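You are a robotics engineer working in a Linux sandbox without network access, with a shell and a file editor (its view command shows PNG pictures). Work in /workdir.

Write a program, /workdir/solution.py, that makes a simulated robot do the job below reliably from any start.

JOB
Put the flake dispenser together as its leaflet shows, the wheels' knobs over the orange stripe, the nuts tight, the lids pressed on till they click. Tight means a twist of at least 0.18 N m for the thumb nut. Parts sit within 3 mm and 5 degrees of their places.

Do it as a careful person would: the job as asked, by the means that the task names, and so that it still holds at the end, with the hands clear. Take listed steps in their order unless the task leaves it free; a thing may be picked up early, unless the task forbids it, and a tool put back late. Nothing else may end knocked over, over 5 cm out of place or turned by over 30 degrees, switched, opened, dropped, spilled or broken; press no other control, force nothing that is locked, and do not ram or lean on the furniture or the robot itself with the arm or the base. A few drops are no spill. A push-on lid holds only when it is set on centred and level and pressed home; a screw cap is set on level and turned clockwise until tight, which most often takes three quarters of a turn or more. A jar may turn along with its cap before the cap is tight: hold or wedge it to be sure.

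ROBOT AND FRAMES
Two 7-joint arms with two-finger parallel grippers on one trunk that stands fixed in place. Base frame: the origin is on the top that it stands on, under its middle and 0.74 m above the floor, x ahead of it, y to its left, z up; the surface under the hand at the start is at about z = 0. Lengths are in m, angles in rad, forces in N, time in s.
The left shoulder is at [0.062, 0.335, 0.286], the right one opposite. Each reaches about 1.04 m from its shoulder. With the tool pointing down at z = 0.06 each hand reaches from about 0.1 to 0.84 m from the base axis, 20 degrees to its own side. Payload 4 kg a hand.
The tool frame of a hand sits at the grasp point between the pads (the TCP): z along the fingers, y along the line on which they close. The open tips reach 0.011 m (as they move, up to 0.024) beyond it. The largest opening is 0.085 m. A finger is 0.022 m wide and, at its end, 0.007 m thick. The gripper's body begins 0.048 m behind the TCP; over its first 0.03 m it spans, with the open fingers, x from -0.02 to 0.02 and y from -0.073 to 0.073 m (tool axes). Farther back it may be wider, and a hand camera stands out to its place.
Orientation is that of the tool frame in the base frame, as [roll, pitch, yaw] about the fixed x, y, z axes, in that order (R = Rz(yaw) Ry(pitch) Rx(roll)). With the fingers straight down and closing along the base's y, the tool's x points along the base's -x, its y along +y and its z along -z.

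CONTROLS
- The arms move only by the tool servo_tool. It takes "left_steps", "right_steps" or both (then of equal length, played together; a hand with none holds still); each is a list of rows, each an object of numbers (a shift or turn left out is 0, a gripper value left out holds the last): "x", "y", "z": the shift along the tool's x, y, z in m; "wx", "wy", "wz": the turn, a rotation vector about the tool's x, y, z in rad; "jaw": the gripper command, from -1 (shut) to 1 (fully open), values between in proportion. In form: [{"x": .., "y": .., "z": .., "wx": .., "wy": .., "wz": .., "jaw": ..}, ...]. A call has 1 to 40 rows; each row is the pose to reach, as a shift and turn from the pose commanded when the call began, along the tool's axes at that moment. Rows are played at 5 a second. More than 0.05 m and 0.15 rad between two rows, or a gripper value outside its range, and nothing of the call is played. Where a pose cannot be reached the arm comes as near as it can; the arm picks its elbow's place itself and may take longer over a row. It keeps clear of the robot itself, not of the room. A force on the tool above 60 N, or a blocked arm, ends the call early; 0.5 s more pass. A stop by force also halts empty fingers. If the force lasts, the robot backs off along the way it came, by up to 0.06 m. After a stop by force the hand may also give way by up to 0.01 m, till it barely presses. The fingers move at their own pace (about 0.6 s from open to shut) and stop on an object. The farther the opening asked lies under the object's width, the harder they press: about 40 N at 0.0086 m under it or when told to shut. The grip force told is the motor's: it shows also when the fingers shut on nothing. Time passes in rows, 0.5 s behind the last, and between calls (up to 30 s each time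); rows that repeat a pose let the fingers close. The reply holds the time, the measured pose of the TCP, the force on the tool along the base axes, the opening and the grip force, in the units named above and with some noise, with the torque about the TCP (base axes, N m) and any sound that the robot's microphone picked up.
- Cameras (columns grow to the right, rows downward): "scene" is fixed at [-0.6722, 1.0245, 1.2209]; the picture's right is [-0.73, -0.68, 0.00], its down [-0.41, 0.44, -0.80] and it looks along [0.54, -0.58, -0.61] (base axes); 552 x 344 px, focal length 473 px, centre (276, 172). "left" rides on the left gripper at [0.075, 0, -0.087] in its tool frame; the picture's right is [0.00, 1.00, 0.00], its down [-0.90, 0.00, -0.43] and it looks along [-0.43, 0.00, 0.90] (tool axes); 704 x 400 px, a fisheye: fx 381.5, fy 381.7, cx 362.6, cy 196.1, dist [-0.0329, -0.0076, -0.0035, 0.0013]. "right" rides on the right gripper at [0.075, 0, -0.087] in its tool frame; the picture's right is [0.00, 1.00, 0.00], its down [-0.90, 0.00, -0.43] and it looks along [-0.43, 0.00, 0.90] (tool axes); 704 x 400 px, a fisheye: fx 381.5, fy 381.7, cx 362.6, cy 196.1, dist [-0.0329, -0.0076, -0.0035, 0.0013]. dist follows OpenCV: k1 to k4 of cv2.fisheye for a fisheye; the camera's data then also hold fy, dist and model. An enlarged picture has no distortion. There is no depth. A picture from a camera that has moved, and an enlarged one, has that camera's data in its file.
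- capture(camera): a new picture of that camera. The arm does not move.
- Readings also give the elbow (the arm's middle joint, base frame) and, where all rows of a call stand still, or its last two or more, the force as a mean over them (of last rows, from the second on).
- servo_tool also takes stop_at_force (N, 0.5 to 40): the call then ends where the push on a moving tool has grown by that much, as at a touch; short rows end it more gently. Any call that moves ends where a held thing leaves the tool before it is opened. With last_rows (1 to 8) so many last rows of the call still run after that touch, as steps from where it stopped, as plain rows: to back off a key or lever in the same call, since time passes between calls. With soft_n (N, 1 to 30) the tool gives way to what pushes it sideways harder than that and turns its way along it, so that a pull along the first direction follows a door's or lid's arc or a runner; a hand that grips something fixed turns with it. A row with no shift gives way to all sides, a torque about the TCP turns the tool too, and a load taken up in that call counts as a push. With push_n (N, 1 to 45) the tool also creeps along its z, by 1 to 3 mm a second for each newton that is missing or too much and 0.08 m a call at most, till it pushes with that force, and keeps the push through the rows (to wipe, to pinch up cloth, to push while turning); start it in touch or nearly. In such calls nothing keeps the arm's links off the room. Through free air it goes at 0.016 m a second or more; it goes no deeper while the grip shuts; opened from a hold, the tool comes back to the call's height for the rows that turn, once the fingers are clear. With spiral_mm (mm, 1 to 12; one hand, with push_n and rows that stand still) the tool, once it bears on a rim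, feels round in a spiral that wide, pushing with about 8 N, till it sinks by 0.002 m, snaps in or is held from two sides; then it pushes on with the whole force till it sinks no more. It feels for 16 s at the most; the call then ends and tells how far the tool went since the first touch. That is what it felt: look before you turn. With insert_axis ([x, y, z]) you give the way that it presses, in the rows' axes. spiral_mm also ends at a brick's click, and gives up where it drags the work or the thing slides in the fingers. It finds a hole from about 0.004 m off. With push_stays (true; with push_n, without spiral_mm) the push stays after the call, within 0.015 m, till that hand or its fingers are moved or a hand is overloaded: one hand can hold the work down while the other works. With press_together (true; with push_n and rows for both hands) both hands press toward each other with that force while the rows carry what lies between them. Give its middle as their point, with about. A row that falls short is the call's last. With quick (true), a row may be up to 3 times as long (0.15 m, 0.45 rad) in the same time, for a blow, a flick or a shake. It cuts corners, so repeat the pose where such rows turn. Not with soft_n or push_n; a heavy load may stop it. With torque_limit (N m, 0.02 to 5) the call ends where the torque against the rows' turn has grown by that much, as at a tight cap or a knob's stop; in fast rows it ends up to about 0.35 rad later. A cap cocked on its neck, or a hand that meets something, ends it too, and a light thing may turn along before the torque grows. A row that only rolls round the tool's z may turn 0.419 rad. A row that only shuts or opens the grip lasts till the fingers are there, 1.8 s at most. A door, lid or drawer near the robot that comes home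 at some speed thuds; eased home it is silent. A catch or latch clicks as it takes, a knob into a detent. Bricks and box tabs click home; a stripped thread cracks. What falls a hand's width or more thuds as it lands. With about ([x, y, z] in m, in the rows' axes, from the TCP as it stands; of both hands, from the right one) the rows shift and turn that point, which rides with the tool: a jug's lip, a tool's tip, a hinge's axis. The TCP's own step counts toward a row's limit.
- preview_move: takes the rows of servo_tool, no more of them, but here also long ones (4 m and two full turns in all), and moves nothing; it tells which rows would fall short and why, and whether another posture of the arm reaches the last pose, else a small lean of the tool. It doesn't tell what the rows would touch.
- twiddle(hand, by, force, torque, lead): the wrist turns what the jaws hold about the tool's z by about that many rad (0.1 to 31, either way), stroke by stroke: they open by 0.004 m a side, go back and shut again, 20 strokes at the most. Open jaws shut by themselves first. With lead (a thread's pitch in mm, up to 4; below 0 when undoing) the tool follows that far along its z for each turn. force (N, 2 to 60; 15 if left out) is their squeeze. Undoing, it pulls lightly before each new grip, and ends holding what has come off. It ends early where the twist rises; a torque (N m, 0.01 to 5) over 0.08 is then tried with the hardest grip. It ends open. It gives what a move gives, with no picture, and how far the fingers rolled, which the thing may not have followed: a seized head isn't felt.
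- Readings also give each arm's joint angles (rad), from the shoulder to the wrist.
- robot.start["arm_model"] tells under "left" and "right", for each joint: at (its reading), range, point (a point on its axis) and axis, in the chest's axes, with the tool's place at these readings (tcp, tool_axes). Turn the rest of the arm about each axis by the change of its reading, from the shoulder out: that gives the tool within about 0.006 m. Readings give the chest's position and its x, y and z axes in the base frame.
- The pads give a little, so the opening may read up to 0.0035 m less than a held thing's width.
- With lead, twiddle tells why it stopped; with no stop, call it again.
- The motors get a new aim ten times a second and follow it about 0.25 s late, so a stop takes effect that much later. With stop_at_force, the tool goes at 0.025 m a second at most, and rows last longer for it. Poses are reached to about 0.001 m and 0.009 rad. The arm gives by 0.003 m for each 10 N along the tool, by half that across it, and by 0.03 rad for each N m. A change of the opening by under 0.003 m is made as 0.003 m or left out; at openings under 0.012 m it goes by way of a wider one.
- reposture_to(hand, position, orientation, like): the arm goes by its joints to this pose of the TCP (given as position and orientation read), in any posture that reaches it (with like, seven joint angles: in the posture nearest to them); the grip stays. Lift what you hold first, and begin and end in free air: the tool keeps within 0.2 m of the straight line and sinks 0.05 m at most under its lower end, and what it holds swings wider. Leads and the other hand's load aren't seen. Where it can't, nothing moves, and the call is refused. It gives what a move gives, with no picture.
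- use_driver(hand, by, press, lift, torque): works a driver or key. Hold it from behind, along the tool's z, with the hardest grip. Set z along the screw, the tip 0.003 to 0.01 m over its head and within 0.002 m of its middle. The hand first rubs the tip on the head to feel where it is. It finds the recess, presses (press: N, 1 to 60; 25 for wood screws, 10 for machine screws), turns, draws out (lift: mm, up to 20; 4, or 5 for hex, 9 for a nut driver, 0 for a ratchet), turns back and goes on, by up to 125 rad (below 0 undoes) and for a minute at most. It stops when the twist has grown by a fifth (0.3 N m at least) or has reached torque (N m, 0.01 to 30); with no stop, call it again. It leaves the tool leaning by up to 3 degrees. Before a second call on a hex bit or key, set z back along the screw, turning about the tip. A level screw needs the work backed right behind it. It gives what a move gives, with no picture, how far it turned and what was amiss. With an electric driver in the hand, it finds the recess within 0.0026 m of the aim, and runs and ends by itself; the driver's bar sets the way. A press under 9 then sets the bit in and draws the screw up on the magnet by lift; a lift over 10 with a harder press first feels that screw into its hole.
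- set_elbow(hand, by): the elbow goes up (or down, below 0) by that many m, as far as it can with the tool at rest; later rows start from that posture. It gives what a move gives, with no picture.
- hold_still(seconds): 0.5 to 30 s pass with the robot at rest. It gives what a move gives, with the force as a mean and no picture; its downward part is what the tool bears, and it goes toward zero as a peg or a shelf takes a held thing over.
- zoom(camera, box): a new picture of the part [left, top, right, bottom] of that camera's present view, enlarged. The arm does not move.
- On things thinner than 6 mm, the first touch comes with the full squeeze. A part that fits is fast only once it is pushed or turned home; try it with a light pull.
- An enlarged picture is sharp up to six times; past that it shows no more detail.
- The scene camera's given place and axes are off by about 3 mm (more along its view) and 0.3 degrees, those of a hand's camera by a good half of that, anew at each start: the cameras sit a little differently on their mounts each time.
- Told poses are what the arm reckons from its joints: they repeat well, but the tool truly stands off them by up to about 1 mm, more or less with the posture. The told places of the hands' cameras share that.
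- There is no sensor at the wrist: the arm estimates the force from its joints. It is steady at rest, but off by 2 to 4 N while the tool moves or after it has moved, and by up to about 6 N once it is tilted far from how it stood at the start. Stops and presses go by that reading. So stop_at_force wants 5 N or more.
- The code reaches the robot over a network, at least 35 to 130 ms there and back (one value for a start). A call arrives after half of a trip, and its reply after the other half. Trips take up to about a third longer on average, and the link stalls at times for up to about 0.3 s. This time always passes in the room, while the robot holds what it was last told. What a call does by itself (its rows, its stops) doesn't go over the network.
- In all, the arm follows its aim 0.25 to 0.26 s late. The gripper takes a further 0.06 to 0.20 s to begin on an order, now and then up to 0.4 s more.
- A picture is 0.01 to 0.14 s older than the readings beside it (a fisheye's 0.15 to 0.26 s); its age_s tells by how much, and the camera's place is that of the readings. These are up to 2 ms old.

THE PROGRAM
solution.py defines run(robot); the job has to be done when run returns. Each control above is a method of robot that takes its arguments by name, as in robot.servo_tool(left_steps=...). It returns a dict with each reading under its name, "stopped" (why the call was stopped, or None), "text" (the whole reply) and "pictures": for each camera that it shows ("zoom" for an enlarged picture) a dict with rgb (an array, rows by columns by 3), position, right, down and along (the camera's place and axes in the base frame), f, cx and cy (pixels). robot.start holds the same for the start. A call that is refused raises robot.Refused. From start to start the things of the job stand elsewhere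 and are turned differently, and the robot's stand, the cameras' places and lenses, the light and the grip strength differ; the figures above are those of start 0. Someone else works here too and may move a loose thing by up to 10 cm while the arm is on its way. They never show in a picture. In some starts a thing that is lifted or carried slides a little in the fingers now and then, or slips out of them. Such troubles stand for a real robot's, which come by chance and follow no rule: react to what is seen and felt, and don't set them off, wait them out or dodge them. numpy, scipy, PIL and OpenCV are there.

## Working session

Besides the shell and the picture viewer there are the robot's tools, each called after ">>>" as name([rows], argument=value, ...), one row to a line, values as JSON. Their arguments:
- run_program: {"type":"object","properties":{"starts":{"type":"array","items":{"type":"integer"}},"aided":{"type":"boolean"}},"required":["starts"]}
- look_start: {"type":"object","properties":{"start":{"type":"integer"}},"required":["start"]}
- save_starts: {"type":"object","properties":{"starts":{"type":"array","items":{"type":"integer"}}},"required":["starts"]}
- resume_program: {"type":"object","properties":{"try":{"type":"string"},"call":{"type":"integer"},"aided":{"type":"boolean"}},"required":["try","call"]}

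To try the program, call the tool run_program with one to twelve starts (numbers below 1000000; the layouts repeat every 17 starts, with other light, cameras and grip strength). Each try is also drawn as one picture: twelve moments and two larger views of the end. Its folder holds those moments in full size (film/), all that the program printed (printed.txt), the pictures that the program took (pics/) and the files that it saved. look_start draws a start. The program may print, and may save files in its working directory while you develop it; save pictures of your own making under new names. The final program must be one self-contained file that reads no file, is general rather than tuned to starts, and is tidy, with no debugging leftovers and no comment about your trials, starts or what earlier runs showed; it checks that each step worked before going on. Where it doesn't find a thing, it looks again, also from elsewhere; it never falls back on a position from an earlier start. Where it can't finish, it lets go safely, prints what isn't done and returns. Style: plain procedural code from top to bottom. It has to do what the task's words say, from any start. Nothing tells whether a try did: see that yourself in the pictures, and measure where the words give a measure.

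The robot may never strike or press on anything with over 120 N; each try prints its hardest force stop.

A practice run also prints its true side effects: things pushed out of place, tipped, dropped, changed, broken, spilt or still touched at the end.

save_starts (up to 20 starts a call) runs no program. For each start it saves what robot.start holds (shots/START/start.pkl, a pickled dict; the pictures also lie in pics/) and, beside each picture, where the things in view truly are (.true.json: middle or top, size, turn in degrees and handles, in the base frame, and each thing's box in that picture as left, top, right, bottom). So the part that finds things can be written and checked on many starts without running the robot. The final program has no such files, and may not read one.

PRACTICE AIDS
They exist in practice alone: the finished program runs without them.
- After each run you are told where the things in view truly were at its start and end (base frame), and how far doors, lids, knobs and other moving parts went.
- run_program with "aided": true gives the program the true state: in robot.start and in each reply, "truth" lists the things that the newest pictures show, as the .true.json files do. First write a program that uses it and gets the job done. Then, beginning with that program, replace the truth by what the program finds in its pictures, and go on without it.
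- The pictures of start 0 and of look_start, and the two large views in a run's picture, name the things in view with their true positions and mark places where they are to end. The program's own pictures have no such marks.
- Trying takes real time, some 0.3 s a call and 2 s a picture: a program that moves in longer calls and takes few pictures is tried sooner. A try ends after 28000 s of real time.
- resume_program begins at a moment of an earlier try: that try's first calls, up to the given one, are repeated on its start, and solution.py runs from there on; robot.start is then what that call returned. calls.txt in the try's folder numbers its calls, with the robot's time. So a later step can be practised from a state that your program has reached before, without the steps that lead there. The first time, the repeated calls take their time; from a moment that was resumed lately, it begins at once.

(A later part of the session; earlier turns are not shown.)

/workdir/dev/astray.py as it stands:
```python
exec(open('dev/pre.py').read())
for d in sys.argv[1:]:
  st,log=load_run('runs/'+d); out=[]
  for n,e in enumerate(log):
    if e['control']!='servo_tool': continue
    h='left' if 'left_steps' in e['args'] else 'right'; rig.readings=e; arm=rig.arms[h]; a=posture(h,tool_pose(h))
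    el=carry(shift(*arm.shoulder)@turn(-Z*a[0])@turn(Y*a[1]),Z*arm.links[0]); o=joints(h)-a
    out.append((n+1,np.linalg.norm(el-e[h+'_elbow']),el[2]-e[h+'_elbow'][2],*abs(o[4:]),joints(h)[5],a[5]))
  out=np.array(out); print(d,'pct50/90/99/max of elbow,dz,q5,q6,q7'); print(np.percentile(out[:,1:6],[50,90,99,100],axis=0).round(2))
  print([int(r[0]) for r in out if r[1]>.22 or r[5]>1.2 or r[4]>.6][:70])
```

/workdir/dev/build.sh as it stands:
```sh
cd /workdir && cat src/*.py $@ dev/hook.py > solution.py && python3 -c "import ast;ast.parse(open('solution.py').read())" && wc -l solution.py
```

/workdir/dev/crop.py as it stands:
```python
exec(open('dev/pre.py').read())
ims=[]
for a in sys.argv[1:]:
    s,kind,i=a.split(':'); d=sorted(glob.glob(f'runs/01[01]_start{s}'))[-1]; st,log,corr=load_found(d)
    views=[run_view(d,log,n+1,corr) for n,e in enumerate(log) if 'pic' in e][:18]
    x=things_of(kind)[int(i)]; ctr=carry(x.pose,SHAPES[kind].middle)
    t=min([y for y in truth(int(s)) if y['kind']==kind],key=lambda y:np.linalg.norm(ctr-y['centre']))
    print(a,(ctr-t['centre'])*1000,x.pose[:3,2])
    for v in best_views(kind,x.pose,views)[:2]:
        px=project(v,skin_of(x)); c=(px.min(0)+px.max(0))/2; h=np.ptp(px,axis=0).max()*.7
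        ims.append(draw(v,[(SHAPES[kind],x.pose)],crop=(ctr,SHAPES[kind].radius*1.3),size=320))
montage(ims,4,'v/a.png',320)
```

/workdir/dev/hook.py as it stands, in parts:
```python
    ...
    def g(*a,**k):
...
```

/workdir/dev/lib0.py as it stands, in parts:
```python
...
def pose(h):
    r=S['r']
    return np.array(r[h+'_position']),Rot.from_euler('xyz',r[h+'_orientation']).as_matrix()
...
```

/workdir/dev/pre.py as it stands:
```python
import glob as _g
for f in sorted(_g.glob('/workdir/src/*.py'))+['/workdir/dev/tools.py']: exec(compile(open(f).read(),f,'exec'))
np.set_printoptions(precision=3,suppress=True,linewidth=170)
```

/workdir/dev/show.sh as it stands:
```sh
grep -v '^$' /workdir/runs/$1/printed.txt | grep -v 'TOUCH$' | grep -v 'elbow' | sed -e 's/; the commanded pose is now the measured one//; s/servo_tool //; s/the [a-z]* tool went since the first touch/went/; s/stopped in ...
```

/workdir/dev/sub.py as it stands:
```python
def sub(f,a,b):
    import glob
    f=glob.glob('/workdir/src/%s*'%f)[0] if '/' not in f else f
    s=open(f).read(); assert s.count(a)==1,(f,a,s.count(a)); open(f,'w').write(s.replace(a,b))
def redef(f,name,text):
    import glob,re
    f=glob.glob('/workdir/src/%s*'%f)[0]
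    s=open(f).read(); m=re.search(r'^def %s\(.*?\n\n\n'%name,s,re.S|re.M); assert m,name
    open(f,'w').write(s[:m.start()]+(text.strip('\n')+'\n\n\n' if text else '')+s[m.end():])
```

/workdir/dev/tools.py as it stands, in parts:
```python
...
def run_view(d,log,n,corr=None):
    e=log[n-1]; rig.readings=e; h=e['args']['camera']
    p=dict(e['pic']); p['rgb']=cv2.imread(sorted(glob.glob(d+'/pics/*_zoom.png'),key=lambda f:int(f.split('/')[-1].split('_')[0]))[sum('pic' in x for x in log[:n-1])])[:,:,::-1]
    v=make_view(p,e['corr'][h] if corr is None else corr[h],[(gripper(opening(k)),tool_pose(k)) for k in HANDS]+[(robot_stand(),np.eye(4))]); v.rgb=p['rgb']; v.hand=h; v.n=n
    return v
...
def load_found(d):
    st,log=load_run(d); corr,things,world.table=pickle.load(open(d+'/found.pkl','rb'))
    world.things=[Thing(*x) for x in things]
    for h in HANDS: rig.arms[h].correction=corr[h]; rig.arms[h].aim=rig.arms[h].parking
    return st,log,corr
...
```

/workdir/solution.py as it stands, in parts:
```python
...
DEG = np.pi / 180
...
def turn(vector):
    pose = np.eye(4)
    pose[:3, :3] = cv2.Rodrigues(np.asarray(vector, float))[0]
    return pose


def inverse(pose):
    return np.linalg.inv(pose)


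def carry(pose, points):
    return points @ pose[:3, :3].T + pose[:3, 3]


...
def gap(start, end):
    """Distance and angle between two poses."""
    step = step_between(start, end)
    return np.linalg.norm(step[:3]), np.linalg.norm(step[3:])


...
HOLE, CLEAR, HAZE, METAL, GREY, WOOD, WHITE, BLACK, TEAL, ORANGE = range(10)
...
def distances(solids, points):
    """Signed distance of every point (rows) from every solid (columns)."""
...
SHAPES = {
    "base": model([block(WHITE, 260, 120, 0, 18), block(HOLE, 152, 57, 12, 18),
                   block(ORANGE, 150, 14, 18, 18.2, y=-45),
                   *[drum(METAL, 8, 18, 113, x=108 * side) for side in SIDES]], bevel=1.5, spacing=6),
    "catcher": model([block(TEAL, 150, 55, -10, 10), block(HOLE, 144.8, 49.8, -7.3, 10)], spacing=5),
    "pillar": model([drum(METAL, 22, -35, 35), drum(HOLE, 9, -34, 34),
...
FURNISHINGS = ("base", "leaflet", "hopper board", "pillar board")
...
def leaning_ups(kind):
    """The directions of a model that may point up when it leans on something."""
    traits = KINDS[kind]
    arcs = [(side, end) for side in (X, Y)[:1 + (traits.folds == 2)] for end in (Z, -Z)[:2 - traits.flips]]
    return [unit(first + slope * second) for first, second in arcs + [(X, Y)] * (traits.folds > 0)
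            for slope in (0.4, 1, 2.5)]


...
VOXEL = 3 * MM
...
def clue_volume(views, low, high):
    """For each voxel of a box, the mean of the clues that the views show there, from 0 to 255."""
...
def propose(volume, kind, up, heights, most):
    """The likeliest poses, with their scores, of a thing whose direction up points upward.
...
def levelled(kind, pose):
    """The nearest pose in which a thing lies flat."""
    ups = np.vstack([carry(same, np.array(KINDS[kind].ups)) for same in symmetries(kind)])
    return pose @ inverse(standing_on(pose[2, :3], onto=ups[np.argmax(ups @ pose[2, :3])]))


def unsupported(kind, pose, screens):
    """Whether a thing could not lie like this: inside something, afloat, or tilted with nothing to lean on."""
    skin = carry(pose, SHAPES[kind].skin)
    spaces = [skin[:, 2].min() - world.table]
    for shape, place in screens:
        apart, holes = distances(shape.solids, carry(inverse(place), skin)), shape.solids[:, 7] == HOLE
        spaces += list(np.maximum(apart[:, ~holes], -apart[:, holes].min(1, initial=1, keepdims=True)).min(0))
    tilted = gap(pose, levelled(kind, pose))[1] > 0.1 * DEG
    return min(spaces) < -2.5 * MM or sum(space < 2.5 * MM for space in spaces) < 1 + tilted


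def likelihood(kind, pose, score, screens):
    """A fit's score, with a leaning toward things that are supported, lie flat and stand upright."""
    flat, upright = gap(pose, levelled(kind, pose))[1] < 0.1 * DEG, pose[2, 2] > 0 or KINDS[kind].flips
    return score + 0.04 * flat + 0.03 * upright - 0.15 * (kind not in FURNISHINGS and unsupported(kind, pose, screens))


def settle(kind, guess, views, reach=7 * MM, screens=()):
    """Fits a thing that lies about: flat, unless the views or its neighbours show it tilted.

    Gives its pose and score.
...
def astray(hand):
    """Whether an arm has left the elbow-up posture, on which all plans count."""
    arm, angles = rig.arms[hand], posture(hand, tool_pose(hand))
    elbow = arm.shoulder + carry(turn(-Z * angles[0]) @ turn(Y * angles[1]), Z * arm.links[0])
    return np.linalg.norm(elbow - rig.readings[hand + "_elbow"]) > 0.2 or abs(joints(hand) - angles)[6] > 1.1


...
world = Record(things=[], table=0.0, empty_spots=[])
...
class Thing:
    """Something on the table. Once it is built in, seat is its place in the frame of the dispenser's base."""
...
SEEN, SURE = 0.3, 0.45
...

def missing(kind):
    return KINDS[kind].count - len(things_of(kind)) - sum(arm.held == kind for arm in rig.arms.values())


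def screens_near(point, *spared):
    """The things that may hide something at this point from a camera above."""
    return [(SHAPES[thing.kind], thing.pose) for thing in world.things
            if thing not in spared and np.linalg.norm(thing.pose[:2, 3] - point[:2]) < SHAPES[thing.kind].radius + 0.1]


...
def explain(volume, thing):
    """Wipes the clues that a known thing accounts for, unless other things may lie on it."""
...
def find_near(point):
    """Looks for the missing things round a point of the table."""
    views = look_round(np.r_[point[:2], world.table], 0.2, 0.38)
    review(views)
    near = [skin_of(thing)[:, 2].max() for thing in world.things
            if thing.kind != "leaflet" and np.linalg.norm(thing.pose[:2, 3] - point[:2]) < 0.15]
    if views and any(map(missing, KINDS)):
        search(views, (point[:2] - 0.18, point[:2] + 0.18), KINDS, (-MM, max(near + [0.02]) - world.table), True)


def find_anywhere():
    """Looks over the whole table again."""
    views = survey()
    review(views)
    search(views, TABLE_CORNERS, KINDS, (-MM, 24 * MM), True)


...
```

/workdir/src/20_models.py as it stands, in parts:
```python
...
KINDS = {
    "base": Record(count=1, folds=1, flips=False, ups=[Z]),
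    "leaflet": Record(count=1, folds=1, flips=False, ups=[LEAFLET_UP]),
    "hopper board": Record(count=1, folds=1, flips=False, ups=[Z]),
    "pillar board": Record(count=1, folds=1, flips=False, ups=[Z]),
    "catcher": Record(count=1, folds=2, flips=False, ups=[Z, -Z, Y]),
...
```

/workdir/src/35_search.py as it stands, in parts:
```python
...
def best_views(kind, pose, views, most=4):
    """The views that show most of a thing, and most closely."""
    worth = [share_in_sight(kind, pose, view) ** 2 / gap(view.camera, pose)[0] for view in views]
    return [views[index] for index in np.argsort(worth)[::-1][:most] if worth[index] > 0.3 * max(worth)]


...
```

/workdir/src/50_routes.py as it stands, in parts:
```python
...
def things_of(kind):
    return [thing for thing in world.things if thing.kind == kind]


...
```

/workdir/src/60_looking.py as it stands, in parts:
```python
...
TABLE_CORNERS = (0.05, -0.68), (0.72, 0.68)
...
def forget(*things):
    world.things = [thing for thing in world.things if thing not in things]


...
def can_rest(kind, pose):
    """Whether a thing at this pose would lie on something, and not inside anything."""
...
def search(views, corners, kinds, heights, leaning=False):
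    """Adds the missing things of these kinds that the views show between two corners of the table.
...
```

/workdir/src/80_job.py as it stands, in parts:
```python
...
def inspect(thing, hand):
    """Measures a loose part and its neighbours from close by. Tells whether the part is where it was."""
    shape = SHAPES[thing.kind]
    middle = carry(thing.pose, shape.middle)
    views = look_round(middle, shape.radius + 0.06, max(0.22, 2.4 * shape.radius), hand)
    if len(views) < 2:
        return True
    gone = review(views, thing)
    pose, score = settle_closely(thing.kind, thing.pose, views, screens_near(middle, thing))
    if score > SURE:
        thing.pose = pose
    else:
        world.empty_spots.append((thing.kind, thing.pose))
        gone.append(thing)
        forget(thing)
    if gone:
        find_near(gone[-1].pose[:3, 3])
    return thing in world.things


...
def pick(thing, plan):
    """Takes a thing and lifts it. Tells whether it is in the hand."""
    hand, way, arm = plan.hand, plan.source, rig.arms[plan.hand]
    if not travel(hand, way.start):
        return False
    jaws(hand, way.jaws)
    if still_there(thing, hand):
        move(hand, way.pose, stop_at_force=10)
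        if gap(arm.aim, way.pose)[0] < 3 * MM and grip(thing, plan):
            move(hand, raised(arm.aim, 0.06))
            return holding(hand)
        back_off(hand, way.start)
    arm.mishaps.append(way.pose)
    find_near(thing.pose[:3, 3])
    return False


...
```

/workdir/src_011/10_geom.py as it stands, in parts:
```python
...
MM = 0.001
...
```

```bash
cd /workdir && cat > /tmp/h.py <<'E'
exec(open('dev/pre.py').read())
d='runs/010_start9'; st,log,corr=load_found(d)
views=[run_view(d,log,n+1,corr) for n,e in enumerate(log) if 'pic' in e][:18]
print([x.pose[:3,3] for x in things_of('hopper')])
forget(*things_of('hopper'))
_s=settle_closely
def settle_closely(k,g,v,sc):
    r=_s(k,g,v,sc); print(g[:3,3],g[:3,2],'->',r[0][:3,3],r[0][:3,2],round(r[1],2),can_rest(k,r[0]),len(best_views(k,r[0],views))); return r
search(views, TABLE_CORNERS, KINDS, (-MM, 24 * MM))
E
python3 /tmp/h.py
```

```text
[array([ 0.467, -0.175,  0.058]), array([ 0.467, -0.359,  0.049])]
[ 0.467 -0.175  0.058] [-0.  0.  1.] -> [ 0.467 -0.175  0.058] [-0.  0.  1.] 0.71 True 4
[ 0.574 -0.447  0.032] [ 0.606 -0.796  0.   ] -> [ 0.574 -0.447  0.032] [ 0.606 -0.796  0.   ] 0.63 True 2
[ 0.491 -0.357  0.057] [0. 0. 1.] -> [ 0.491 -0.356  0.057] [0. 0. 1.] 0.52 True 4
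[ 0.467 -0.175  0.065] [-0.  0. -1.] -> [ 0.467 -0.175  0.065] [-0.  0. -1.] 0.49 True 4
[ 0.467 -0.36   0.05 ] [ 0.993  0.117 -0.   ] -> [ 0.467 -0.359  0.049] [0.993 0.12  0.   ] 0.49 True 4
```

```bash
cd /workdir && python3 - <<'E'
exec(open('/workdir/dev/sub.py').read())
redef('35','unsupported','''
def misfit(kind, pose, screens):
    """By how much a thing is inside something, afloat, or tilted away from anything to lean on."""
    skin = carry(pose, SHAPES[kind].skin)
    spaces = [skin[:, 2].min() - world.table, 1]
    for shape, place in screens:
        apart, holes = distances(shape.solids, carry(inverse(place), skin)), shape.solids[:, 7] == HOLE
        spaces += list(np.maximum(apart[:, ~holes], -apart[:, holes].min(1, initial=1, keepdims=True)).min(0))
    return max(-min(spaces), sorted(spaces)[0 if lies_flat(kind, pose) else 1])
''')
redef('35','likelihood','''
def likelihood(kind, pose, score, screens):
    """A fit's score, less something where the thing is tilted, upside down or not properly supported."""
    if kind in FURNISHINGS:
        return score
    upside_down = pose[2, 2] < -0.5 and not KINDS[kind].flips
    doubt = np.interp(misfit(kind, pose, screens) / MM, (1.5, 6.5), (0, 0.15))
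    return score - doubt - 0.04 * (not lies_flat(kind, pose)) - 0.03 * upside_down
''')
sub('35','def misfit(','''def lies_flat(kind, pose):
    return gap(pose, levelled(kind, pose))[1] < 0.1 * DEG


def misfit(''')
redef('60','search','''
def credit(kind, pose, score):
    """A fit's likelihood, less something for each time that such a thing was sought there in vain."""
    in_vain = sum(kind == sought and gap(pose, spot)[0] < 0.04 for sought, spot in world.empty_spots)
    return likelihood(kind, pose, score, screens_near(pose[:3, 3])) - 0.08 * in_vain


def search(views, corners, kinds, heights, leaning=False, least=SEEN):
    """Adds the missing things of these kinds that the views show between two corners of the table.

    heights bounds how far above the table they may rest, and least is the credit that they need.
    """
    heights = world.table + np.array(heights)
    volume = clue_volume(views, [*corners[0], heights[0] - VOXEL], [*corners[1], heights[1] + 0.13])
    for thing in world.things:
        explain(volume, thing)
    for kind in filter(missing, kinds):
        most = 2 if kind in FURNISHINGS else missing(kind) + 3
        guesses = [guess for up in KINDS[kind].ups for _, guess in propose(volume, kind, up, heights, most)]
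        if "board" in kind:
            guesses = [guess @ turn(Z * quarter * 90 * DEG) for guess in guesses for quarter in range(4)]
        elif leaning and kind not in FURNISHINGS:
            others = [found for up in leaning_ups(kind) for found in propose(volume, kind, up, heights, most)]
            guesses += [guess for _, guess in sorted(others, key=lambda found: -found[0])[:15]]
        fits = [settle(kind, guess, views, screens=screens_near(guess[:3, 3])) for guess in guesses]
        fits.sort(key=lambda found: -found[1])
        if kind in ("nut", "hopper") or leaning and kind not in FURNISHINGS:
            fits[:most] = [settle_closely(kind, pose, views, screens_near(pose[:3, 3])) for pose, _ in fits[:most]]
        for worth, pose in sorted([(credit(kind, *found), found[0]) for found in fits], key=lambda rated: -rated[0]):
            if missing(kind) and worth > least and len(best_views(kind, pose, views)) > 1 and can_rest(kind, pose):
                world.things.append(Thing(kind, pose))
                explain(volume, world.things[-1])
''')
sub('60','''        search(views, (point[:2] - 0.18, point[:2] + 0.18), KINDS, (-MM, max(near + [0.02]) - world.table), True)''',
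'''        heights = -MM, max(near + [0.02]) - world.table
        search(views, (point[:2] - 0.18, point[:2] + 0.18), KINDS, heights, leaning=True, least=SURE)''')
sub('60','search(views, TABLE_CORNERS, KINDS, (-MM, 24 * MM), True)','search(views, TABLE_CORNERS, KINDS, (-MM, 24 * MM), leaning=True)')
sub('60','''def missing(kind):''','''def give_up(thing):
    """Forgets a thing that is not where it was thought to be."""
    world.empty_spots.append((thing.kind, thing.pose))
    forget(thing)


def missing(kind):''')
sub('80','''        world.empty_spots.append((thing.kind, thing.pose))
        gone.append(thing)
        forget(thing)
''','''        gone.append(thing)
        give_up(thing)
''')
sub('80','''    arm.mishaps.append(way.pose)
    find_near(thing.pose[:3, 3])''','''    arm.mishaps.append(way.pose)
    give_up(thing)
    find_near(thing.pose[:3, 3])''')
E
(python3 dev/detect.py 9 5 > /tmp/a.txt & python3 dev/detect.py 13 27 > /tmp/b.txt; wait; cat /tmp/a.txt /tmp/b.txt); sh dev/build.sh; python3 -m pyflakes solution.py | head
```

```text
9 bas0.74 lea0.52 BAD5 hop0.64 pil0.64 cat0.79 pla0.88 chu0.71 chu0.66 lid0.83 lid0.74 t13 whe0.70 whe0.67 nut0.85 nut0.84 hop0.71 hop0.63 BAD5 pil0.76 pil0.74 [] 82
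5 bas0.70 lea0.21 BAD15 hop0.66 pil0.56 cat0.73 pla0.80 chu0.78 chu0.74 lid0.86 lid0.86 whe0.76 whe0.73 nut0.70 nut0.72 hop0.74 hop0.73 pil0.68 pil0.64 [] 86
13 bas0.69 lea0.29 BAD5 hop0.58 pil0.49 cat0.74 pla0.79 chu0.79 chu0.77 lid0.81 lid0.79 whe0.80 whe0.79 nut0.81 nut0.79 hop0.76 hop0.77 pil0.69 pil0.63 [] 82
27 bas0.75 lea0.56 t1 hop0.59 pil0.63 cat0.74 pla0.85 chu0.81 chu0.79 lid0.84 lid0.66 whe0.74 whe0.69 nut0.75 nut0.72 t37 hop0.74 hop0.73 pil0.78 pil0.63 [] 90
1921 solution.py
python3.13: No module named pyflakes
```

>>> run_program(starts=[102,103,104,106,107,108,110,111,112,113,114,117])

```text
start 102: the program ran to its end; ended at 962 s after 272 calls; force stops 0; side effects: none; picture: runs/013_start102/film.png
truly, at the start (base frame, m): dispenser base middle [0.305, 0.023, 0.055], turned -4.0 degrees; crumb catcher middle [0.363, 0.303, 0.016], turned -93.0 degrees; bridge plate middle [0.453, 0.298, 0.024], turned -93.0 degrees; pillar middle [0.367, 0.476, 0.008], turned 6.0 degrees; chute middle [0.349, -0.25, 0.043], turned -89.0 degrees; paddle wheel middle [0.263, -0.271, 0.023], turned -89.0 degrees; hopper middle [0.439, -0.248, 0.056], turned -89.0 degrees; pillar middle [0.438, 0.127, 0.008], turned -177.0 degrees; chute middle [0.273, -0.468, 0.041], turned 180.0 degrees; paddle wheel middle [0.265, -0.411, 0.023], turned -89.0 degrees; hopper middle [0.443, -0.428, 0.056], turned -89.0 degrees; thumb nut middle [0.28, 0.34, 0.014], turned -93.0 degrees; hopper lid middle [0.351, -0.34, 0.023], turned -89.0 degrees; thumb nut middle [0.303, 0.286, 0.014], turned -98.0 degrees; hopper lid middle [0.441, -0.338, 0.023], turned -89.0 degrees; hopper board middle [0.351, -0.34, 0.012], turned -89.0 degrees
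truly, at the end (base frame, m): dispenser base middle [0.305, 0.023, 0.055], turned -4.0 degrees; crumb catcher middle [0.305, 0.023, 0.02], turned 176.0 degrees; bridge plate middle [0.453, 0.298, 0.024], turned -93.0 degrees; pillar middle [0.367, 0.476, 0.008], turned 6.0 degrees; chute middle [0.349, -0.25, 0.043], turned -89.0 degrees; paddle wheel middle [0.263, -0.271, 0.023], turned -89.0 degrees; hopper middle [0.439, -0.248, 0.056], turned -89.0 degrees; pillar middle [0.197, 0.032, 0.051], turned 69.0 degrees; chute middle [0.273, -0.468, 0.041], turned 180.0 degrees; paddle wheel middle [0.265, -0.411, 0.023], turned -89.0 degrees; hopper middle [0.443, -0.428, 0.056], turned -89.0 degrees; thumb nut middle [0.28, 0.34, 0.014], turned -93.0 degrees; hopper lid middle [0.351, -0.34, 0.023], turned -89.0 degrees; thumb nut middle [0.303, 0.286, 0.014], turned -98.0 degrees; hopper lid middle [0.441, -0.338, 0.023], turned -89.0 degrees; hopper board middle [0.351, -0.34, 0.012], turned -89.0 degrees

start 103: the program ran to its end; ended at 291 s after 105 calls; force stops 0; side effects: none; picture: runs/013_start103/film.png
truly, at the start (base frame, m): dispenser base middle [0.299, -0.096, 0.052], turned 77.0 degrees; crumb catcher middle [0.365, 0.251, 0.013], turned -96.0 degrees; bridge plate middle [0.455, 0.241, 0.021], turned -96.0 degrees; pillar middle [0.312, 0.379, 0.038], turned -16.0 degrees; chute middle [0.331, -0.327, 0.04], turned -98.0 degrees; paddle wheel middle [0.242, -0.334, 0.021], turned -98.0 degrees; hopper middle [0.42, -0.34, 0.053], turned -98.0 degrees; pillar middle [0.275, 0.133, 0.038], turned -155.0 degrees; chute middle [0.305, -0.505, 0.04], turned -98.0 degrees; paddle wheel middle [0.222, -0.473,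 0.021], turned -98.0 degrees; hopper middle [0.394, -0.518, 0.053], turned -98.0 degrees; thumb nut middle [0.393, 0.357, 0.011], turned 74.0 degrees; hopper lid middle [0.318, -0.416, 0.02], turned -98.0 degrees; thumb nut middle [0.297, 0.264, 0.011], turned -46.0 degrees; hopper lid middle [0.407, -0.429, 0.02], turned -98.0 degrees; hopper board middle [0.318, -0.416, 0.009], turned -98.0 degrees
truly, at the end (base frame, m): dispenser base middle [0.299, -0.096, 0.052], turned 77.0 degrees; crumb catcher middle [0.299, -0.096, 0.017], turned -103.0 degrees; bridge plate middle [0.455, 0.241, 0.021], turned -96.0 degrees; pillar middle [0.312, 0.379, 0.038], turned -16.0 degrees; chute middle [0.331, -0.327, 0.04], turned -98.0 degrees; paddle wheel middle [0.242, -0.334, 0.021], turned -98.0 degrees; hopper middle [0.42, -0.34, 0.053], turned -98.0 degrees; pillar middle [0.323, 0.01, 0.048], turned -156.0 degrees; chute middle [0.305, -0.505, 0.04], turned -98.0 degrees; paddle wheel middle [0.222, -0.473, 0.021], turned -98.0 degrees; hopper middle [0.394, -0.518, 0.053], turned -98.0 degrees; thumb nut middle [0.393, 0.357, 0.011], turned 74.0 degrees; hopper lid middle [0.318, -0.416, 0.02], turned -98.0 degrees; thumb nut middle [0.297, 0.264, 0.011], turned -46.0 degrees; hopper lid middle [0.407, -0.429, 0.02], turned -98.0 degrees; hopper board middle [0.318, -0.416, 0.009], turned -98.0 degrees

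start 104: the program ran to its end; ended at 3006 s after 1051 calls; force stops 0; side effects: none; picture: runs/013_start104/film.png
truly, at the start (base frame, m): dispenser base middle [0.335, 0.007, 0.051], turned -13.0 degrees; crumb catcher middle [0.339, 0.219, 0.012], turned 103.0 degrees; bridge plate middle [0.437, 0.334, 0.02], turned -80.0 degrees; pillar middle [0.339, 0.425, 0.037], turned -7.0 degrees; chute middle [0.277, -0.167, 0.037], turned 64.0 degrees; paddle wheel middle [0.283, -0.277, 0.019], turned -10.0 degrees; hopper middle [0.455, -0.213, 0.052], turned -96.0 degrees; pillar middle [0.282, 0.21, 0.037], turned -80.0 degrees; chute middle [0.348, -0.383, 0.039], turned -96.0 degrees; paddle wheel middle [0.263, -0.355, 0.019], turned -96.0 degrees; hopper middle [0.438, -0.392, 0.052], turned -96.0 degrees; thumb nut middle [0.286, 0.331, 0.01], turned 103.0 degrees; hopper lid middle [0.357, -0.294, 0.019], turned -96.0 degrees; thumb nut middle [0.29, 0.429, 0.01], turned -60.0 degrees; hopper lid middle [0.446, -0.303, 0.019], turned -96.0 degrees; dispenser leaflet middle [0.622, 0.019, 0.126], turned -90.0 degrees
truly, at the end (base frame, m): dispenser base middle [0.327, 0.005, 0.051], turned -14.0 degrees; crumb catcher middle [0.329, 0.004, 0.019], turned -14.0 degrees; bridge plate middle [0.327, 0.005, 0.086], turned -14.0 degrees; pillar middle [0.223, 0.032, 0.047], turned -94.0 degrees; chute middle [0.283, 0.017, 0.107], turned 166.0 degrees; paddle wheel middle [0.282, 0.011, 0.112], turned -14.0 degrees; hopper middle [0.371, -0.006, 0.18], turned -14.0 degrees; pillar middle [0.432, -0.022, 0.047], turned -97.0 degrees; chute middle [0.371, -0.006, 0.107], turned -14.0 degrees; paddle wheel middle [0.37,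 -0.013, 0.112], turned -14.0 degrees; hopper middle [0.284, 0.017, 0.18], turned -14.0 degrees; thumb nut middle [0.222, 0.031, 0.098], turned 116.0 degrees; hopper lid middle [0.357, -0.294, 0.019], turned -96.0 degrees; thumb nut middle [0.432, -0.022, 0.098], turned -117.0 degrees; hopper lid middle [0.284, 0.017, 0.234], turned -104.0 degrees; pillar board middle [0.354, 0.319, 0.005], turned -80.0 degrees

start 106: the program ran to its end; ended at 1556 s after 544 calls; force stops 0; side effects: none; picture: runs/013_start106/film.png
truly, at the start (base frame, m): dispenser base middle [0.341, 0.015, 0.054], turned -35.0 degrees; crumb catcher middle [0.347, 0.301, 0.015], turned -84.0 degrees; bridge plate middle [0.437, 0.311, 0.023], turned -84.0 degrees; pillar middle [0.321, 0.41, 0.04], turned 31.0 degrees; chute middle [0.326, -0.306, 0.04], turned 125.0 degrees; paddle wheel middle [0.348, -0.179, 0.023], turned 171.0 degrees; hopper middle [0.497, -0.197, 0.055], turned -83.0 degrees; pillar middle [0.273, 0.197, 0.04], turned -84.0 degrees; chute middle [0.447, -0.499, 0.023], turned -172.0 degrees; paddle wheel middle [0.34, -0.377, 0.023], turned -83.0 degrees; hopper middle [0.518, -0.376, 0.055], turned -83.0 degrees; thumb nut middle [0.259, 0.324, 0.013], turned -84.0 degrees; hopper lid middle [0.418, -0.297, 0.022], turned -83.0 degrees; thumb nut middle [0.291, 0.276, 0.013], turned 166.0 degrees; hopper lid middle [0.507, -0.287, 0.022], turned -83.0 degrees; dispenser leaflet middle [0.63, 0.106, 0.13], turned -83.0 degrees
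truly, at the end (base frame, m): dispenser base middle [0.342, 0.015, 0.054], turned -35.0 degrees; crumb catcher middle [0.342, 0.014, 0.019], turned 145.0 degrees; bridge plate middle [0.342, 0.015, 0.089], turned -35.0 degrees; pillar middle [0.253, 0.077, 0.05], turned -25.0 degrees; chute middle [0.305, 0.041, 0.11], turned -35.0 degrees; paddle wheel middle [0.301, 0.035, 0.115], turned -34.0 degrees; hopper middle [0.38, -0.011, 0.183], turned -35.0 degrees; pillar middle [0.431, -0.047, 0.05], turned -117.0 degrees; chute middle [0.379, -0.011, 0.11], turned -35.0 degrees; paddle wheel middle [0.375, -0.017, 0.115], turned -35.0 degrees; hopper middle [0.305, 0.041, 0.183], turned -35.0 degrees; thumb nut middle [0.253, 0.076, 0.101], turned -107.0 degrees; hopper lid middle [0.305, 0.041, 0.237], turned -35.0 degrees; thumb nut middle [0.431, -0.047, 0.101], turned 121.0 degrees; hopper lid middle [0.38, -0.011, 0.237], turned -35.0 degrees; pillar board middle [0.352, 0.301, 0.008], turned -84.0 degrees

start 107: the program ran to its end; ended at 2745 s after 949 calls; force stops 0; side effects: none; picture: runs/013_start107/film.png
truly, at the start (base frame, m): dispenser base middle [0.373, 0.0, 0.051], turned -75.0 degrees; crumb catcher middle [0.298, 0.286, 0.012], turned 95.0 degrees; bridge plate middle [0.404, 0.3, 0.02], turned -87.0 degrees; pillar middle [0.244, 0.408, 0.037], turned 108.0 degrees; chute middle [0.353, -0.18, 0.02], turned -13.0 degrees; paddle wheel middle [0.262, -0.34, 0.019], turned -32.0 degrees; hopper middle [0.44, -0.282, 0.052], turned -95.0 degrees; pillar middle [0.245, 0.174, 0.037], turned -22.0 degrees; chute middle [0.335, -0.454, 0.039], turned -95.0 degrees; paddle wheel middle [0.25, -0.426, 0.019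], turned -95.0 degrees; hopper middle [0.425, -0.461, 0.052], turned -95.0 degrees; thumb nut middle [0.297, 0.422, 0.01], turned 21.0 degrees; hopper lid middle [0.343, -0.364, 0.019], turned -95.0 degrees; thumb nut middle [0.233, 0.226, 0.01], turned -104.0 degrees; hopper lid middle [0.433, -0.372, 0.019], turned -95.0 degrees; dispenser leaflet middle [0.592, -0.019, 0.126], turned -89.0 degrees
truly, at the end (base frame, m): dispenser base middle [0.374, 0.0, 0.051], turned -75.0 degrees; crumb catcher middle [0.375, 0.001, 0.016], turned -75.0 degrees; bridge plate middle [0.375, -0.001, 0.086], turned -75.0 degrees; pillar middle [0.402, -0.104, 0.047], turned 159.0 degrees; chute middle [0.387, -0.045, 0.107], turned 105.0 degrees; paddle wheel middle [0.357, 0.041, 0.111], turned -75.0 degrees; hopper middle [0.363, 0.042, 0.18], turned -75.0 degrees; pillar middle [0.347, 0.104, 0.047], turned -46.0 degrees; chute middle [0.363, 0.043, 0.107], turned -75.0 degrees; paddle wheel middle [0.38, -0.047, 0.111], turned -75.0 degrees; hopper middle [0.387, -0.045, 0.18], turned -75.0 degrees; thumb nut middle [0.402, -0.105, 0.098], turned -46.0 degrees; hopper lid middle [0.363, 0.042, 0.234], turned -75.0 degrees; thumb nut middle [0.347, 0.104, 0.098], turned -111.0 degrees; hopper lid middle [0.387, -0.045, 0.234], turned 105.0 degrees; hopper board middle [0.343, -0.364, 0.008], turned -95.0 degrees

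start 108: the program ran to its end; ended at 2796 s after 989 calls; force stops 0; side effects: none; picture: runs/013_start108/film.png
truly, at the start (base frame, m): dispenser base middle [0.334, 0.055, 0.048], turned 26.0 degrees; crumb catcher middle [0.352, 0.315, 0.009], turned -89.0 degrees; bridge plate middle [0.442, 0.316, 0.017], turned -89.0 degrees; pillar middle [0.424, 0.486, 0.026], turned -65.0 degrees; chute middle [0.293, -0.095, 0.017], turned 16.0 degrees; paddle wheel middle [0.3, -0.224, 0.017], turned -87.0 degrees; hopper middle [0.501, -0.083, 0.02], turned -1.0 degrees; pillar middle [0.296, 0.217, 0.034], turned -51.0 degrees; chute middle [0.353, -0.499, 0.017], turned -100.0 degrees; paddle wheel middle [0.307, -0.364, 0.017], turned -87.0 degrees; hopper middle [0.485, -0.375, 0.049], turned -87.0 degrees; thumb nut middle [0.276, 0.387, 0.007], turned -73.0 degrees; hopper lid middle [0.391, -0.29, 0.016], turned -87.0 degrees; thumb nut middle [0.364, 0.208, 0.007], turned -65.0 degrees; hopper lid middle [0.48, -0.285, 0.016], turned -87.0 degrees; hopper board middle [0.391, -0.29, 0.005], turned -87.0 degrees
truly, at the end (base frame, m): dispenser base middle [0.323, 0.055, 0.048], turned 24.0 degrees; crumb catcher middle [0.322, 0.055, 0.016], turned 24.0 degrees; bridge plate middle [0.323, 0.055, 0.083], turned -156.0 degrees; pillar middle [0.421, 0.099, 0.044], turned -122.0 degrees; chute middle [0.364, 0.073, 0.104], turned 25.0 degrees; paddle wheel middle [0.367, 0.066, 0.109], turned 25.0 degrees; hopper middle [0.283, 0.037, 0.177], turned -66.0 degrees; pillar middle [0.224, 0.011, 0.044], turned -59.0 degrees; chute middle [0.282, 0.037, 0.104], turned -156.0 degrees; paddle wheel middle [0.286, 0.031, 0.109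], turned 24.0 degrees; hopper middle [0.365, 0.074, 0.177], turned -65.0 degrees; thumb nut middle [0.224, 0.011, 0.095], turned -25.0 degrees; hopper lid middle [0.365, 0.074, 0.231], turned 25.0 degrees; thumb nut middle [0.421, 0.1, 0.095], turned -85.0 degrees; hopper lid middle [0.283, 0.037, 0.231], turned -156.0 degrees; pillar board middle [0.357, 0.315, 0.002], turned -89.0 degrees

start 110: the program ran to its end; ended at 3444 s after 1048 calls; force stops 0; side effects: none; picture: runs/013_start110/film.png
truly, at the start (base frame, m): dispenser base middle [0.281, -0.021, 0.049], turned 178.0 degrees; crumb catcher middle [0.319, 0.278, 0.01], turned -77.0 degrees; bridge plate middle [0.428, 0.263, 0.018], turned -87.0 degrees; pillar middle [0.363, 0.42, 0.027], turned -18.0 degrees; chute middle [0.302, -0.263, 0.037], turned -93.0 degrees; paddle wheel middle [0.214, -0.278, 0.018], turned -93.0 degrees; hopper middle [0.392, -0.269, 0.05], turned -93.0 degrees; pillar middle [0.259, 0.158, 0.035], turned -87.0 degrees; chute middle [0.291, -0.443, 0.037], turned -93.0 degrees; paddle wheel middle [0.206, -0.418, 0.018], turned -93.0 degrees; hopper middle [0.199, -0.499, 0.044], turned -144.0 degrees; thumb nut middle [0.334, 0.139, 0.008], turned -69.0 degrees; hopper lid middle [0.297, -0.353, 0.017], turned -93.0 degrees; thumb nut middle [0.255, 0.22, 0.008], turned -87.0 degrees; hopper lid middle [0.386, -0.359, 0.017], turned -93.0 degrees; dispenser leaflet middle [0.586, -0.098, 0.125], turned -94.0 degrees
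truly, at the end (base frame, m): dispenser base middle [0.281, -0.023, 0.049], turned 178.0 degrees; crumb catcher middle [0.28, -0.023, 0.017], turned 178.0 degrees; bridge plate middle [0.281, -0.023, 0.084], turned -2.0 degrees; pillar middle [0.173, -0.019, 0.045], turned -107.0 degrees; chute middle [0.326, -0.025, 0.105], turned 178.0 degrees; paddle wheel middle [0.235, -0.014, 0.11], turned 179.0 degrees; hopper middle [0.392, -0.269, 0.05], turned -93.0 degrees; pillar middle [0.389, -0.027, 0.045], turned -131.0 degrees; chute middle [0.236, -0.022, 0.105], turned -1.0 degrees; paddle wheel middle [0.206, -0.418, 0.018], turned -93.0 degrees; hopper middle [0.32, -0.159, 0.039], turned -59.0 degrees; thumb nut middle [0.389, -0.027, 0.096], turned -94.0 degrees; hopper lid middle [0.297, -0.353, 0.017], turned -93.0 degrees; thumb nut middle [0.173, -0.019, 0.096], turned -91.0 degrees; hopper lid middle [0.386, -0.359, 0.017], turned -93.0 degrees; hopper board middle [0.297, -0.353, 0.006], turned -93.0 degrees

start 111: the program did not end by itself; ended at 120 s after 52 calls; force stops 0; side effects: none; picture: runs/013_start111/film.png
truly, at the start (base frame, m): dispenser base middle [0.296, 0.043, 0.056], turned -134.0 degrees; crumb catcher middle [0.333, 0.328, 0.017], turned -82.0 degrees; bridge plate middle [0.422, 0.341, 0.025], turned -82.0 degrees; pillar middle [0.26, 0.439, 0.042], turned -79.0 degrees; chute middle [0.31, -0.285, 0.042], turned 29.0 degrees; paddle wheel middle [0.294, -0.214, 0.025], turned -83.0 degrees; hopper middle [0.467, -0.174, 0.057], turned -83.0 degrees; pillar middle [0.271, 0.357, 0.042], turned 17.0 degrees; chute middle [0.399, -0.363, 0.044], turned -83.0 degrees; paddle wheel middle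 [0.31, -0.353, 0.025], turned -83.0 degrees; hopper middle [0.576, -0.446, 0.028], turned -53.0 degrees; thumb nut middle [0.308, 0.498, 0.007], turned -70.0 degrees; hopper lid middle [0.316, -0.429, 0.018], turned 94.0 degrees; thumb nut middle [0.274, 0.302, 0.015], turned -40.0 degrees; hopper lid middle [0.478, -0.263, 0.024], turned -83.0 degrees; dispenser leaflet middle [0.62, 0.076, 0.132], turned -85.0 degrees
truly, at the end (base frame, m): dispenser base middle [0.296, 0.043, 0.056], turned -134.0 degrees; crumb catcher middle [0.333, 0.328, 0.017], turned -82.0 degrees; bridge plate middle [0.422, 0.341, 0.025], turned -82.0 degrees; pillar middle [0.26, 0.439, 0.042], turned -79.0 degrees; chute middle [0.31, -0.285, 0.042], turned 29.0 degrees; paddle wheel middle [0.294, -0.214, 0.025], turned -83.0 degrees; hopper middle [0.467, -0.174, 0.057], turned -83.0 degrees; pillar middle [0.271, 0.357, 0.042], turned 17.0 degrees; chute middle [0.399, -0.363, 0.044], turned -83.0 degrees; paddle wheel middle [0.31, -0.353, 0.025], turned -83.0 degrees; hopper middle [0.576, -0.446, 0.028], turned -53.0 degrees; thumb nut middle [0.308, 0.498, 0.007], turned -70.0 degrees; hopper lid middle [0.316, -0.429, 0.018], turned 94.0 degrees; thumb nut middle [0.274, 0.302, 0.015], turned -40.0 degrees; hopper lid middle [0.478, -0.263, 0.024], turned -83.0 degrees; pillar board middle [0.338, 0.328, 0.01], turned -82.0 degrees
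   2    8 reposture left . -> True  
   4   16 reposture right . -> True

start 112: the program ran to its end; ended at 1581 s after 540 calls; force stops 0; side effects: none; picture: runs/013_start112/film.png
truly, at the start (base frame, m): dispenser base middle [0.273, -0.123, 0.052], turned -20.0 degrees; crumb catcher middle [0.268, 0.186, 0.013], turned -84.0 degrees; bridge plate middle [0.358, 0.195, 0.021], turned -84.0 degrees; pillar middle [0.247, 0.291, 0.038], turned -17.0 degrees; chute middle [0.247, -0.392, 0.04], turned -94.0 degrees; paddle wheel middle [0.159, -0.406, 0.021], turned -94.0 degrees; hopper middle [0.337, -0.399, 0.053], turned -94.0 degrees; pillar middle [0.439, 0.063, 0.03], turned -87.0 degrees; chute middle [0.234, -0.572, 0.04], turned -94.0 degrees; paddle wheel middle [0.156, -0.489, 0.021], turned 41.0 degrees; hopper middle [0.324, -0.578, 0.053], turned -94.0 degrees; thumb nut middle [0.316, 0.065, 0.011], turned 94.0 degrees; hopper lid middle [0.241, -0.482, 0.02], turned -94.0 degrees; thumb nut middle [0.263, 0.048, 0.009], turned -141.0 degrees; hopper lid middle [0.33, -0.489, 0.02], turned -94.0 degrees; dispenser leaflet middle [0.529, -0.239, 0.128], turned -100.0 degrees
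truly, at the end (base frame, m): dispenser base middle [0.276, -0.125, 0.052], turned -23.0 degrees; crumb catcher middle [0.276, -0.126, 0.017], turned 158.0 degrees; bridge plate middle [0.276, -0.125, 0.087], turned 157.0 degrees; pillar middle [0.376, -0.167, 0.048], turned -48.0 degrees; chute middle [0.318, -0.142, 0.108], turned -23.0 degrees; paddle wheel middle [0.315, -0.15, 0.113], turned -23.0 degrees; hopper middle [0.235, -0.108, 0.181], turned -23.0 degrees; pillar middle [0.176, -0.084, 0.048], turned -85.0 degrees; chute middle [0.234, -0.108, 0.108], turned -23.0 degrees; paddle wheel middle [0.231, -0.114, 0.113], turned -23.0 degrees; hopper middle [0.318, -0.143, 0.181], turned -23.0 degrees; thumb nut middle [0.176, -0.084, 0.099], turned 94.0 degrees; hopper lid middle [0.318, -0.143, 0.236], turned -113.0 degrees; thumb nut middle [0.376, -0.167, 0.099], turned 35.0 degrees; hopper lid middle [0.235, -0.108, 0.237], turned -23.0 degrees; hopper board middle [0.241, -0.482, 0.009], turned -94.0 degrees

start 113: the program ran to its end; ended at 1512 s after 531 calls; force stops 1, the hardest at 97 N; side effects: none; picture: runs/013_start113/film.png
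truly, at the start (base frame, m): dispenser base middle [0.236, 0.13, 0.052], turned -2.0 degrees; crumb catcher middle [0.289, 0.379, 0.013], turned -87.0 degrees; bridge plate middle [0.379, 0.384, 0.021], turned -87.0 degrees; pillar middle [0.204, 0.516, 0.03], turned -123.0 degrees; chute middle [0.323, -0.162, 0.04], turned -87.0 degrees; paddle wheel middle [0.237, -0.187, 0.02], turned -87.0 degrees; hopper middle [0.413, -0.157, 0.053], turned -87.0 degrees; pillar middle [0.266, 0.259, 0.038], turned 154.0 degrees; chute middle [0.333, -0.342, 0.04], turned -87.0 degrees; paddle wheel middle [0.261, -0.397, 0.018], turned -11.0 degrees; hopper middle [0.427, -0.46, 0.024], turned 94.0 degrees; thumb nut middle [0.276, 0.492, 0.011], turned 123.0 degrees; hopper lid middle [0.328, -0.252, 0.02], turned -87.0 degrees; thumb nut middle [0.324, 0.24, 0.004], turned -72.0 degrees; hopper lid middle [0.418, -0.247, 0.02], turned -87.0 degrees; dispenser leaflet middle [0.564, 0.164, 0.127], turned -86.0 degrees
truly, at the end (base frame, m): dispenser base middle [0.092, 0.156, 0.052], turned -82.0 degrees; crumb catcher middle [0.095, 0.136, 0.02], turned 99.0 degrees; bridge plate middle [0.092, 0.156, 0.087], turned -81.0 degrees; pillar middle [0.109, 0.049, 0.048], turned -140.0 degrees; chute middle [0.323, -0.162, 0.04], turned -87.0 degrees; paddle wheel middle [0.237, -0.187, 0.02], turned -87.0 degrees; hopper middle [0.413, -0.157, 0.053], turned -87.0 degrees; pillar middle [0.076, 0.263, 0.048], turned 61.0 degrees; chute middle [0.333, -0.342, 0.04], turned -87.0 degrees; paddle wheel middle [0.261, -0.397, 0.018], turned -11.0 degrees; hopper middle [0.427, -0.46, 0.024], turned 94.0 degrees; thumb nut middle [0.28, 0.121, 0.003], turned -106.0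 degrees; hopper lid middle [0.328, -0.252, 0.02], turned -87.0 degrees; thumb nut middle [0.076, 0.263, 0.099], turned 115.0 degrees; hopper lid middle [0.418, -0.247, 0.02], turned -87.0 degrees; pillar board middle [0.294, 0.379, 0.006], turned -87.0 degrees

start 114: the program ran to its end; ended at 2242 s after 766 calls; force stops 0; side effects: none; picture: runs/013_start114/film.png
truly, at the start (base frame, m): dispenser base middle [0.213, 0.049, 0.055], turned -6.0 degrees; crumb catcher middle [0.288, 0.381, 0.016], turned -88.0 degrees; bridge plate middle [0.378, 0.384, 0.024], turned -88.0 degrees; pillar middle [0.187, 0.231, 0.033], turned 3.0 degrees; chute middle [0.187, -0.082, 0.024], turned -163.0 degrees; paddle wheel middle [0.199, -0.213, 0.023], turned -83.0 degrees; hopper middle [0.372, -0.171, 0.056], turned -83.0 degrees; pillar middle [0.21, 0.386, 0.041], turned 172.0 degrees; chute middle [0.306, -0.361, 0.043], turned -83.0 degrees; paddle wheel middle [0.222, -0.401, 0.023], turned 100.0 degrees; hopper middle [0.395, -0.349, 0.056], turned -83.0 degrees; thumb nut middle [0.265, 0.505, 0.014], turned -107.0 degrees; hopper lid middle [0.295, -0.271, 0.023], turned -83.0 degrees; thumb nut middle [0.235, 0.322, 0.014], turned 7.0 degrees; hopper lid middle [0.384, -0.26, 0.023], turned -83.0 degrees; dispenser leaflet middle [0.548, 0.065, 0.13], turned -88.0 degrees
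truly, at the end (base frame, m): dispenser base middle [0.213, 0.049, 0.055], turned -6.0 degrees; crumb catcher middle [0.213, 0.049, 0.02], turned 173.0 degrees; bridge plate middle [0.214, 0.05, 0.089], turned 174.0 degrees; pillar middle [0.32, 0.038, 0.05], turned 99.0 degrees; chute middle [0.259, 0.045, 0.11], turned 174.0 degrees; paddle wheel middle [0.258, 0.036, 0.115], turned -6.0 degrees; hopper middle [0.259, 0.045, 0.183], turned -6.0 degrees; pillar middle [0.106, 0.061, 0.05], turned -179.0 degrees; chute middle [0.169, 0.055, 0.11], turned -5.0 degrees; paddle wheel middle [0.168, 0.048, 0.115], turned -6.0 degrees; hopper middle [0.169, 0.055, 0.183], turned -6.0 degrees; thumb nut middle [0.321, 0.038, 0.101], turned -39.0 degrees; hopper lid middle [0.259, 0.045, 0.238], turned 174.0 degrees; thumb nut middle [0.106, 0.061, 0.101], turned 25.0 degrees; hopper lid middle [0.169, 0.055, 0.238], turned 174.0 degrees; pillar board middle [0.293, 0.381, 0.009], turned -88.0 degrees

start 117: the program ran to its end; ended at 2264 s after 743 calls; force stops 0; side effects: none; picture: runs/013_start117/film.png
truly, at the start (base frame, m): dispenser base middle [0.362, 0.001, 0.05], turned 6.0 degrees; crumb catcher middle [0.38, 0.292, 0.011], turned -92.0 degrees; bridge plate middle [0.47, 0.289, 0.019], turned -92.0 degrees; pillar middle [0.256, 0.468, 0.003], turned -171.0 degrees; chute middle [0.302, -0.212, 0.036], turned 89.0 degrees; paddle wheel middle [0.28, -0.267, 0.018], turned -92.0 degrees; hopper middle [0.457, -0.253, 0.051], turned -92.0 degrees; pillar middle [0.306, 0.151, 0.028], turned 126.0 degrees; chute middle [0.361, -0.43, 0.038], turned -92.0 degrees; paddle wheel middle [0.275, -0.407, 0.018], turned -92.0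 degrees; hopper middle [0.544, -0.521, 0.022], turned -134.0 degrees; thumb nut middle [0.302, 0.347, 0.009], turned -161.0 degrees; hopper lid middle [0.295, -0.334, 0.015], turned -93.0 degrees; thumb nut middle [0.318, 0.215, 0.009], turned 156.0 degrees; hopper lid middle [0.454, -0.343, 0.018], turned -92.0 degrees; dispenser leaflet middle [0.647, -0.028, 0.125], turned -93.0 degrees
truly, at the end (base frame, m): dispenser base middle [0.366, 0.003, 0.05], turned 5.0 degrees; crumb catcher middle [0.367, 0.003, 0.015], turned 4.0 degrees; bridge plate middle [0.367, 0.002, 0.085], turned 5.0 degrees; pillar middle [0.259, -0.007, 0.046], turned -28.0 degrees; chute middle [0.322, -0.002, 0.106], turned 5.0 degrees; paddle wheel middle [0.412, -0.003, 0.11], turned 5.0 degrees; hopper middle [0.411, 0.005, 0.179], turned -85.0 degrees; pillar middle [0.474, 0.011, 0.046], turned 130.0 degrees; chute middle [0.411, 0.005, 0.106], turned 5.0 degrees; paddle wheel middle [0.324, -0.01, 0.11], turned 5.0 degrees; hopper middle [0.544, -0.521, 0.022], turned -134.0 degrees; thumb nut middle [0.259, -0.006, 0.097], turned -178.0 degrees; hopper lid middle [0.295, -0.334, 0.015], turned -93.0 degrees; thumb nut middle [0.474, 0.011, 0.097], turned 113.0 degrees; hopper lid middle [0.454, -0.343, 0.018], turned -92.0 degrees; hopper board middle [0.364, -0.34, 0.007], turned -92.0 degrees
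```

```bash
cd /workdir; free -g | head -2; for s in 102 103 104 106 107 108 110 111 112 113 114 117; do echo "== $s: $(sh dev/show.sh 013_start$s 150 | tail -2 | tr '\n' ' ')"; done; sh dev/show.sh 013_start103 150 | tail -22 | grep -v '^ *[~^]' | tail -12; tail -3 runs/013_start111/calls.txt | cut -c1-200
```

```text
               total        used        free      shared  buff/cache   available
Mem:               3           0           3           0           0           3
== 102: Not done: pillar, plate, nut, nut, chute, chute, wheel, wheel, hopper, hopper, lid, lid real 4185 s, in calls 460 s, cpu 2657, sim 962.5 
== 103: Not done: pillar, plate, nut, nut, chute, chute, wheel, wheel, hopper, hopper, lid, lid real 1394 s, in calls 213 s, cpu 589, sim 291.4 
== 104: Not done: lid real 3583 s, in calls 2524 s, cpu 419, sim 3005.7 
== 106:  542 1547 build_in lid+45 -> True cpu20 real 2286 s, in calls 1542 s, cpu 200, sim 1556.4 
== 107:  947 2736 build_in lid+45 -> True cpu79 real 3524 s, in calls 2465 s, cpu 427, sim 2744.7 
== 108:  986 2785 build_in lid-45 -> True cpu59 real 3565 s, in calls 2577 s, cpu 366, sim 2796.0 
== 110: Not done: wheel, hopper, hopper, lid, lid real 3997 s, in calls 2628 s, cpu 657, sim 3444.2 
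== 111:  2 8 reposture left . -> True   4 16 reposture right . -> True  
== 112:  538 1573 build_in lid+45 -> True cpu9 real 2324 s, in calls 1584 s, cpu 209, sim 1580.6 
== 113: Not done: nut, nut, chute, chute, wheel, wheel, hopper, hopper, lid, lid real 2272 s, in calls 1544 s, cpu 203, sim 1512.2 
== 114:  764 2233 build_in lid+45 -> True cpu49 real 3108 s, in calls 2212 s, cpu 295, sim 2241.6 
== 117: Not done: hopper, lid, lid real 2827 s, in calls 1964 s, cpu 279, sim 2263.7 
 103 253 make_room pillar@[616 93 29] pillar-108 -> None cpu29
 103 253 inspect pillar@[616 93 29] None -> True [ 0. 0. 0. 0. -0. 0.] tilt 0 
 103 253 make_room pillar@[616 93 29] pillar-108 -> None cpu31
 103 253 inspect pillar@[616 93 29] None -> True [ 0. 0. 0. 0. -0. 0.] tilt 0 
 103 253 make_room pillar@[616 93 29] pillar-108 -> None cpu30
 103 253 inspect pillar@[616 93 29] None -> True [ 0. 0. 0. 0. -0. 0.] tilt 0 
 103 253 make_room pillar@[616 93 29] pillar-108 -> None cpu32
 103 253 inspect pillar@[616 93 29] None -> True [ 0. 0. 0. 0. -0. 0.] tilt 0 
 103 253 make_room pillar@[616 93 29] pillar-108 -> None cpu31
 103 253 build_in pillar-108 -> False cpu454
Not done: pillar, plate, nut, nut, chute, chute, wheel, wheel, hopper, hopper, lid, lid
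real 1394 s, in calls 213 s, cpu 589, sim 291.4
50 117.5 s zoom
51 119.8 s servo_tool
52 119.9 s zoom
```

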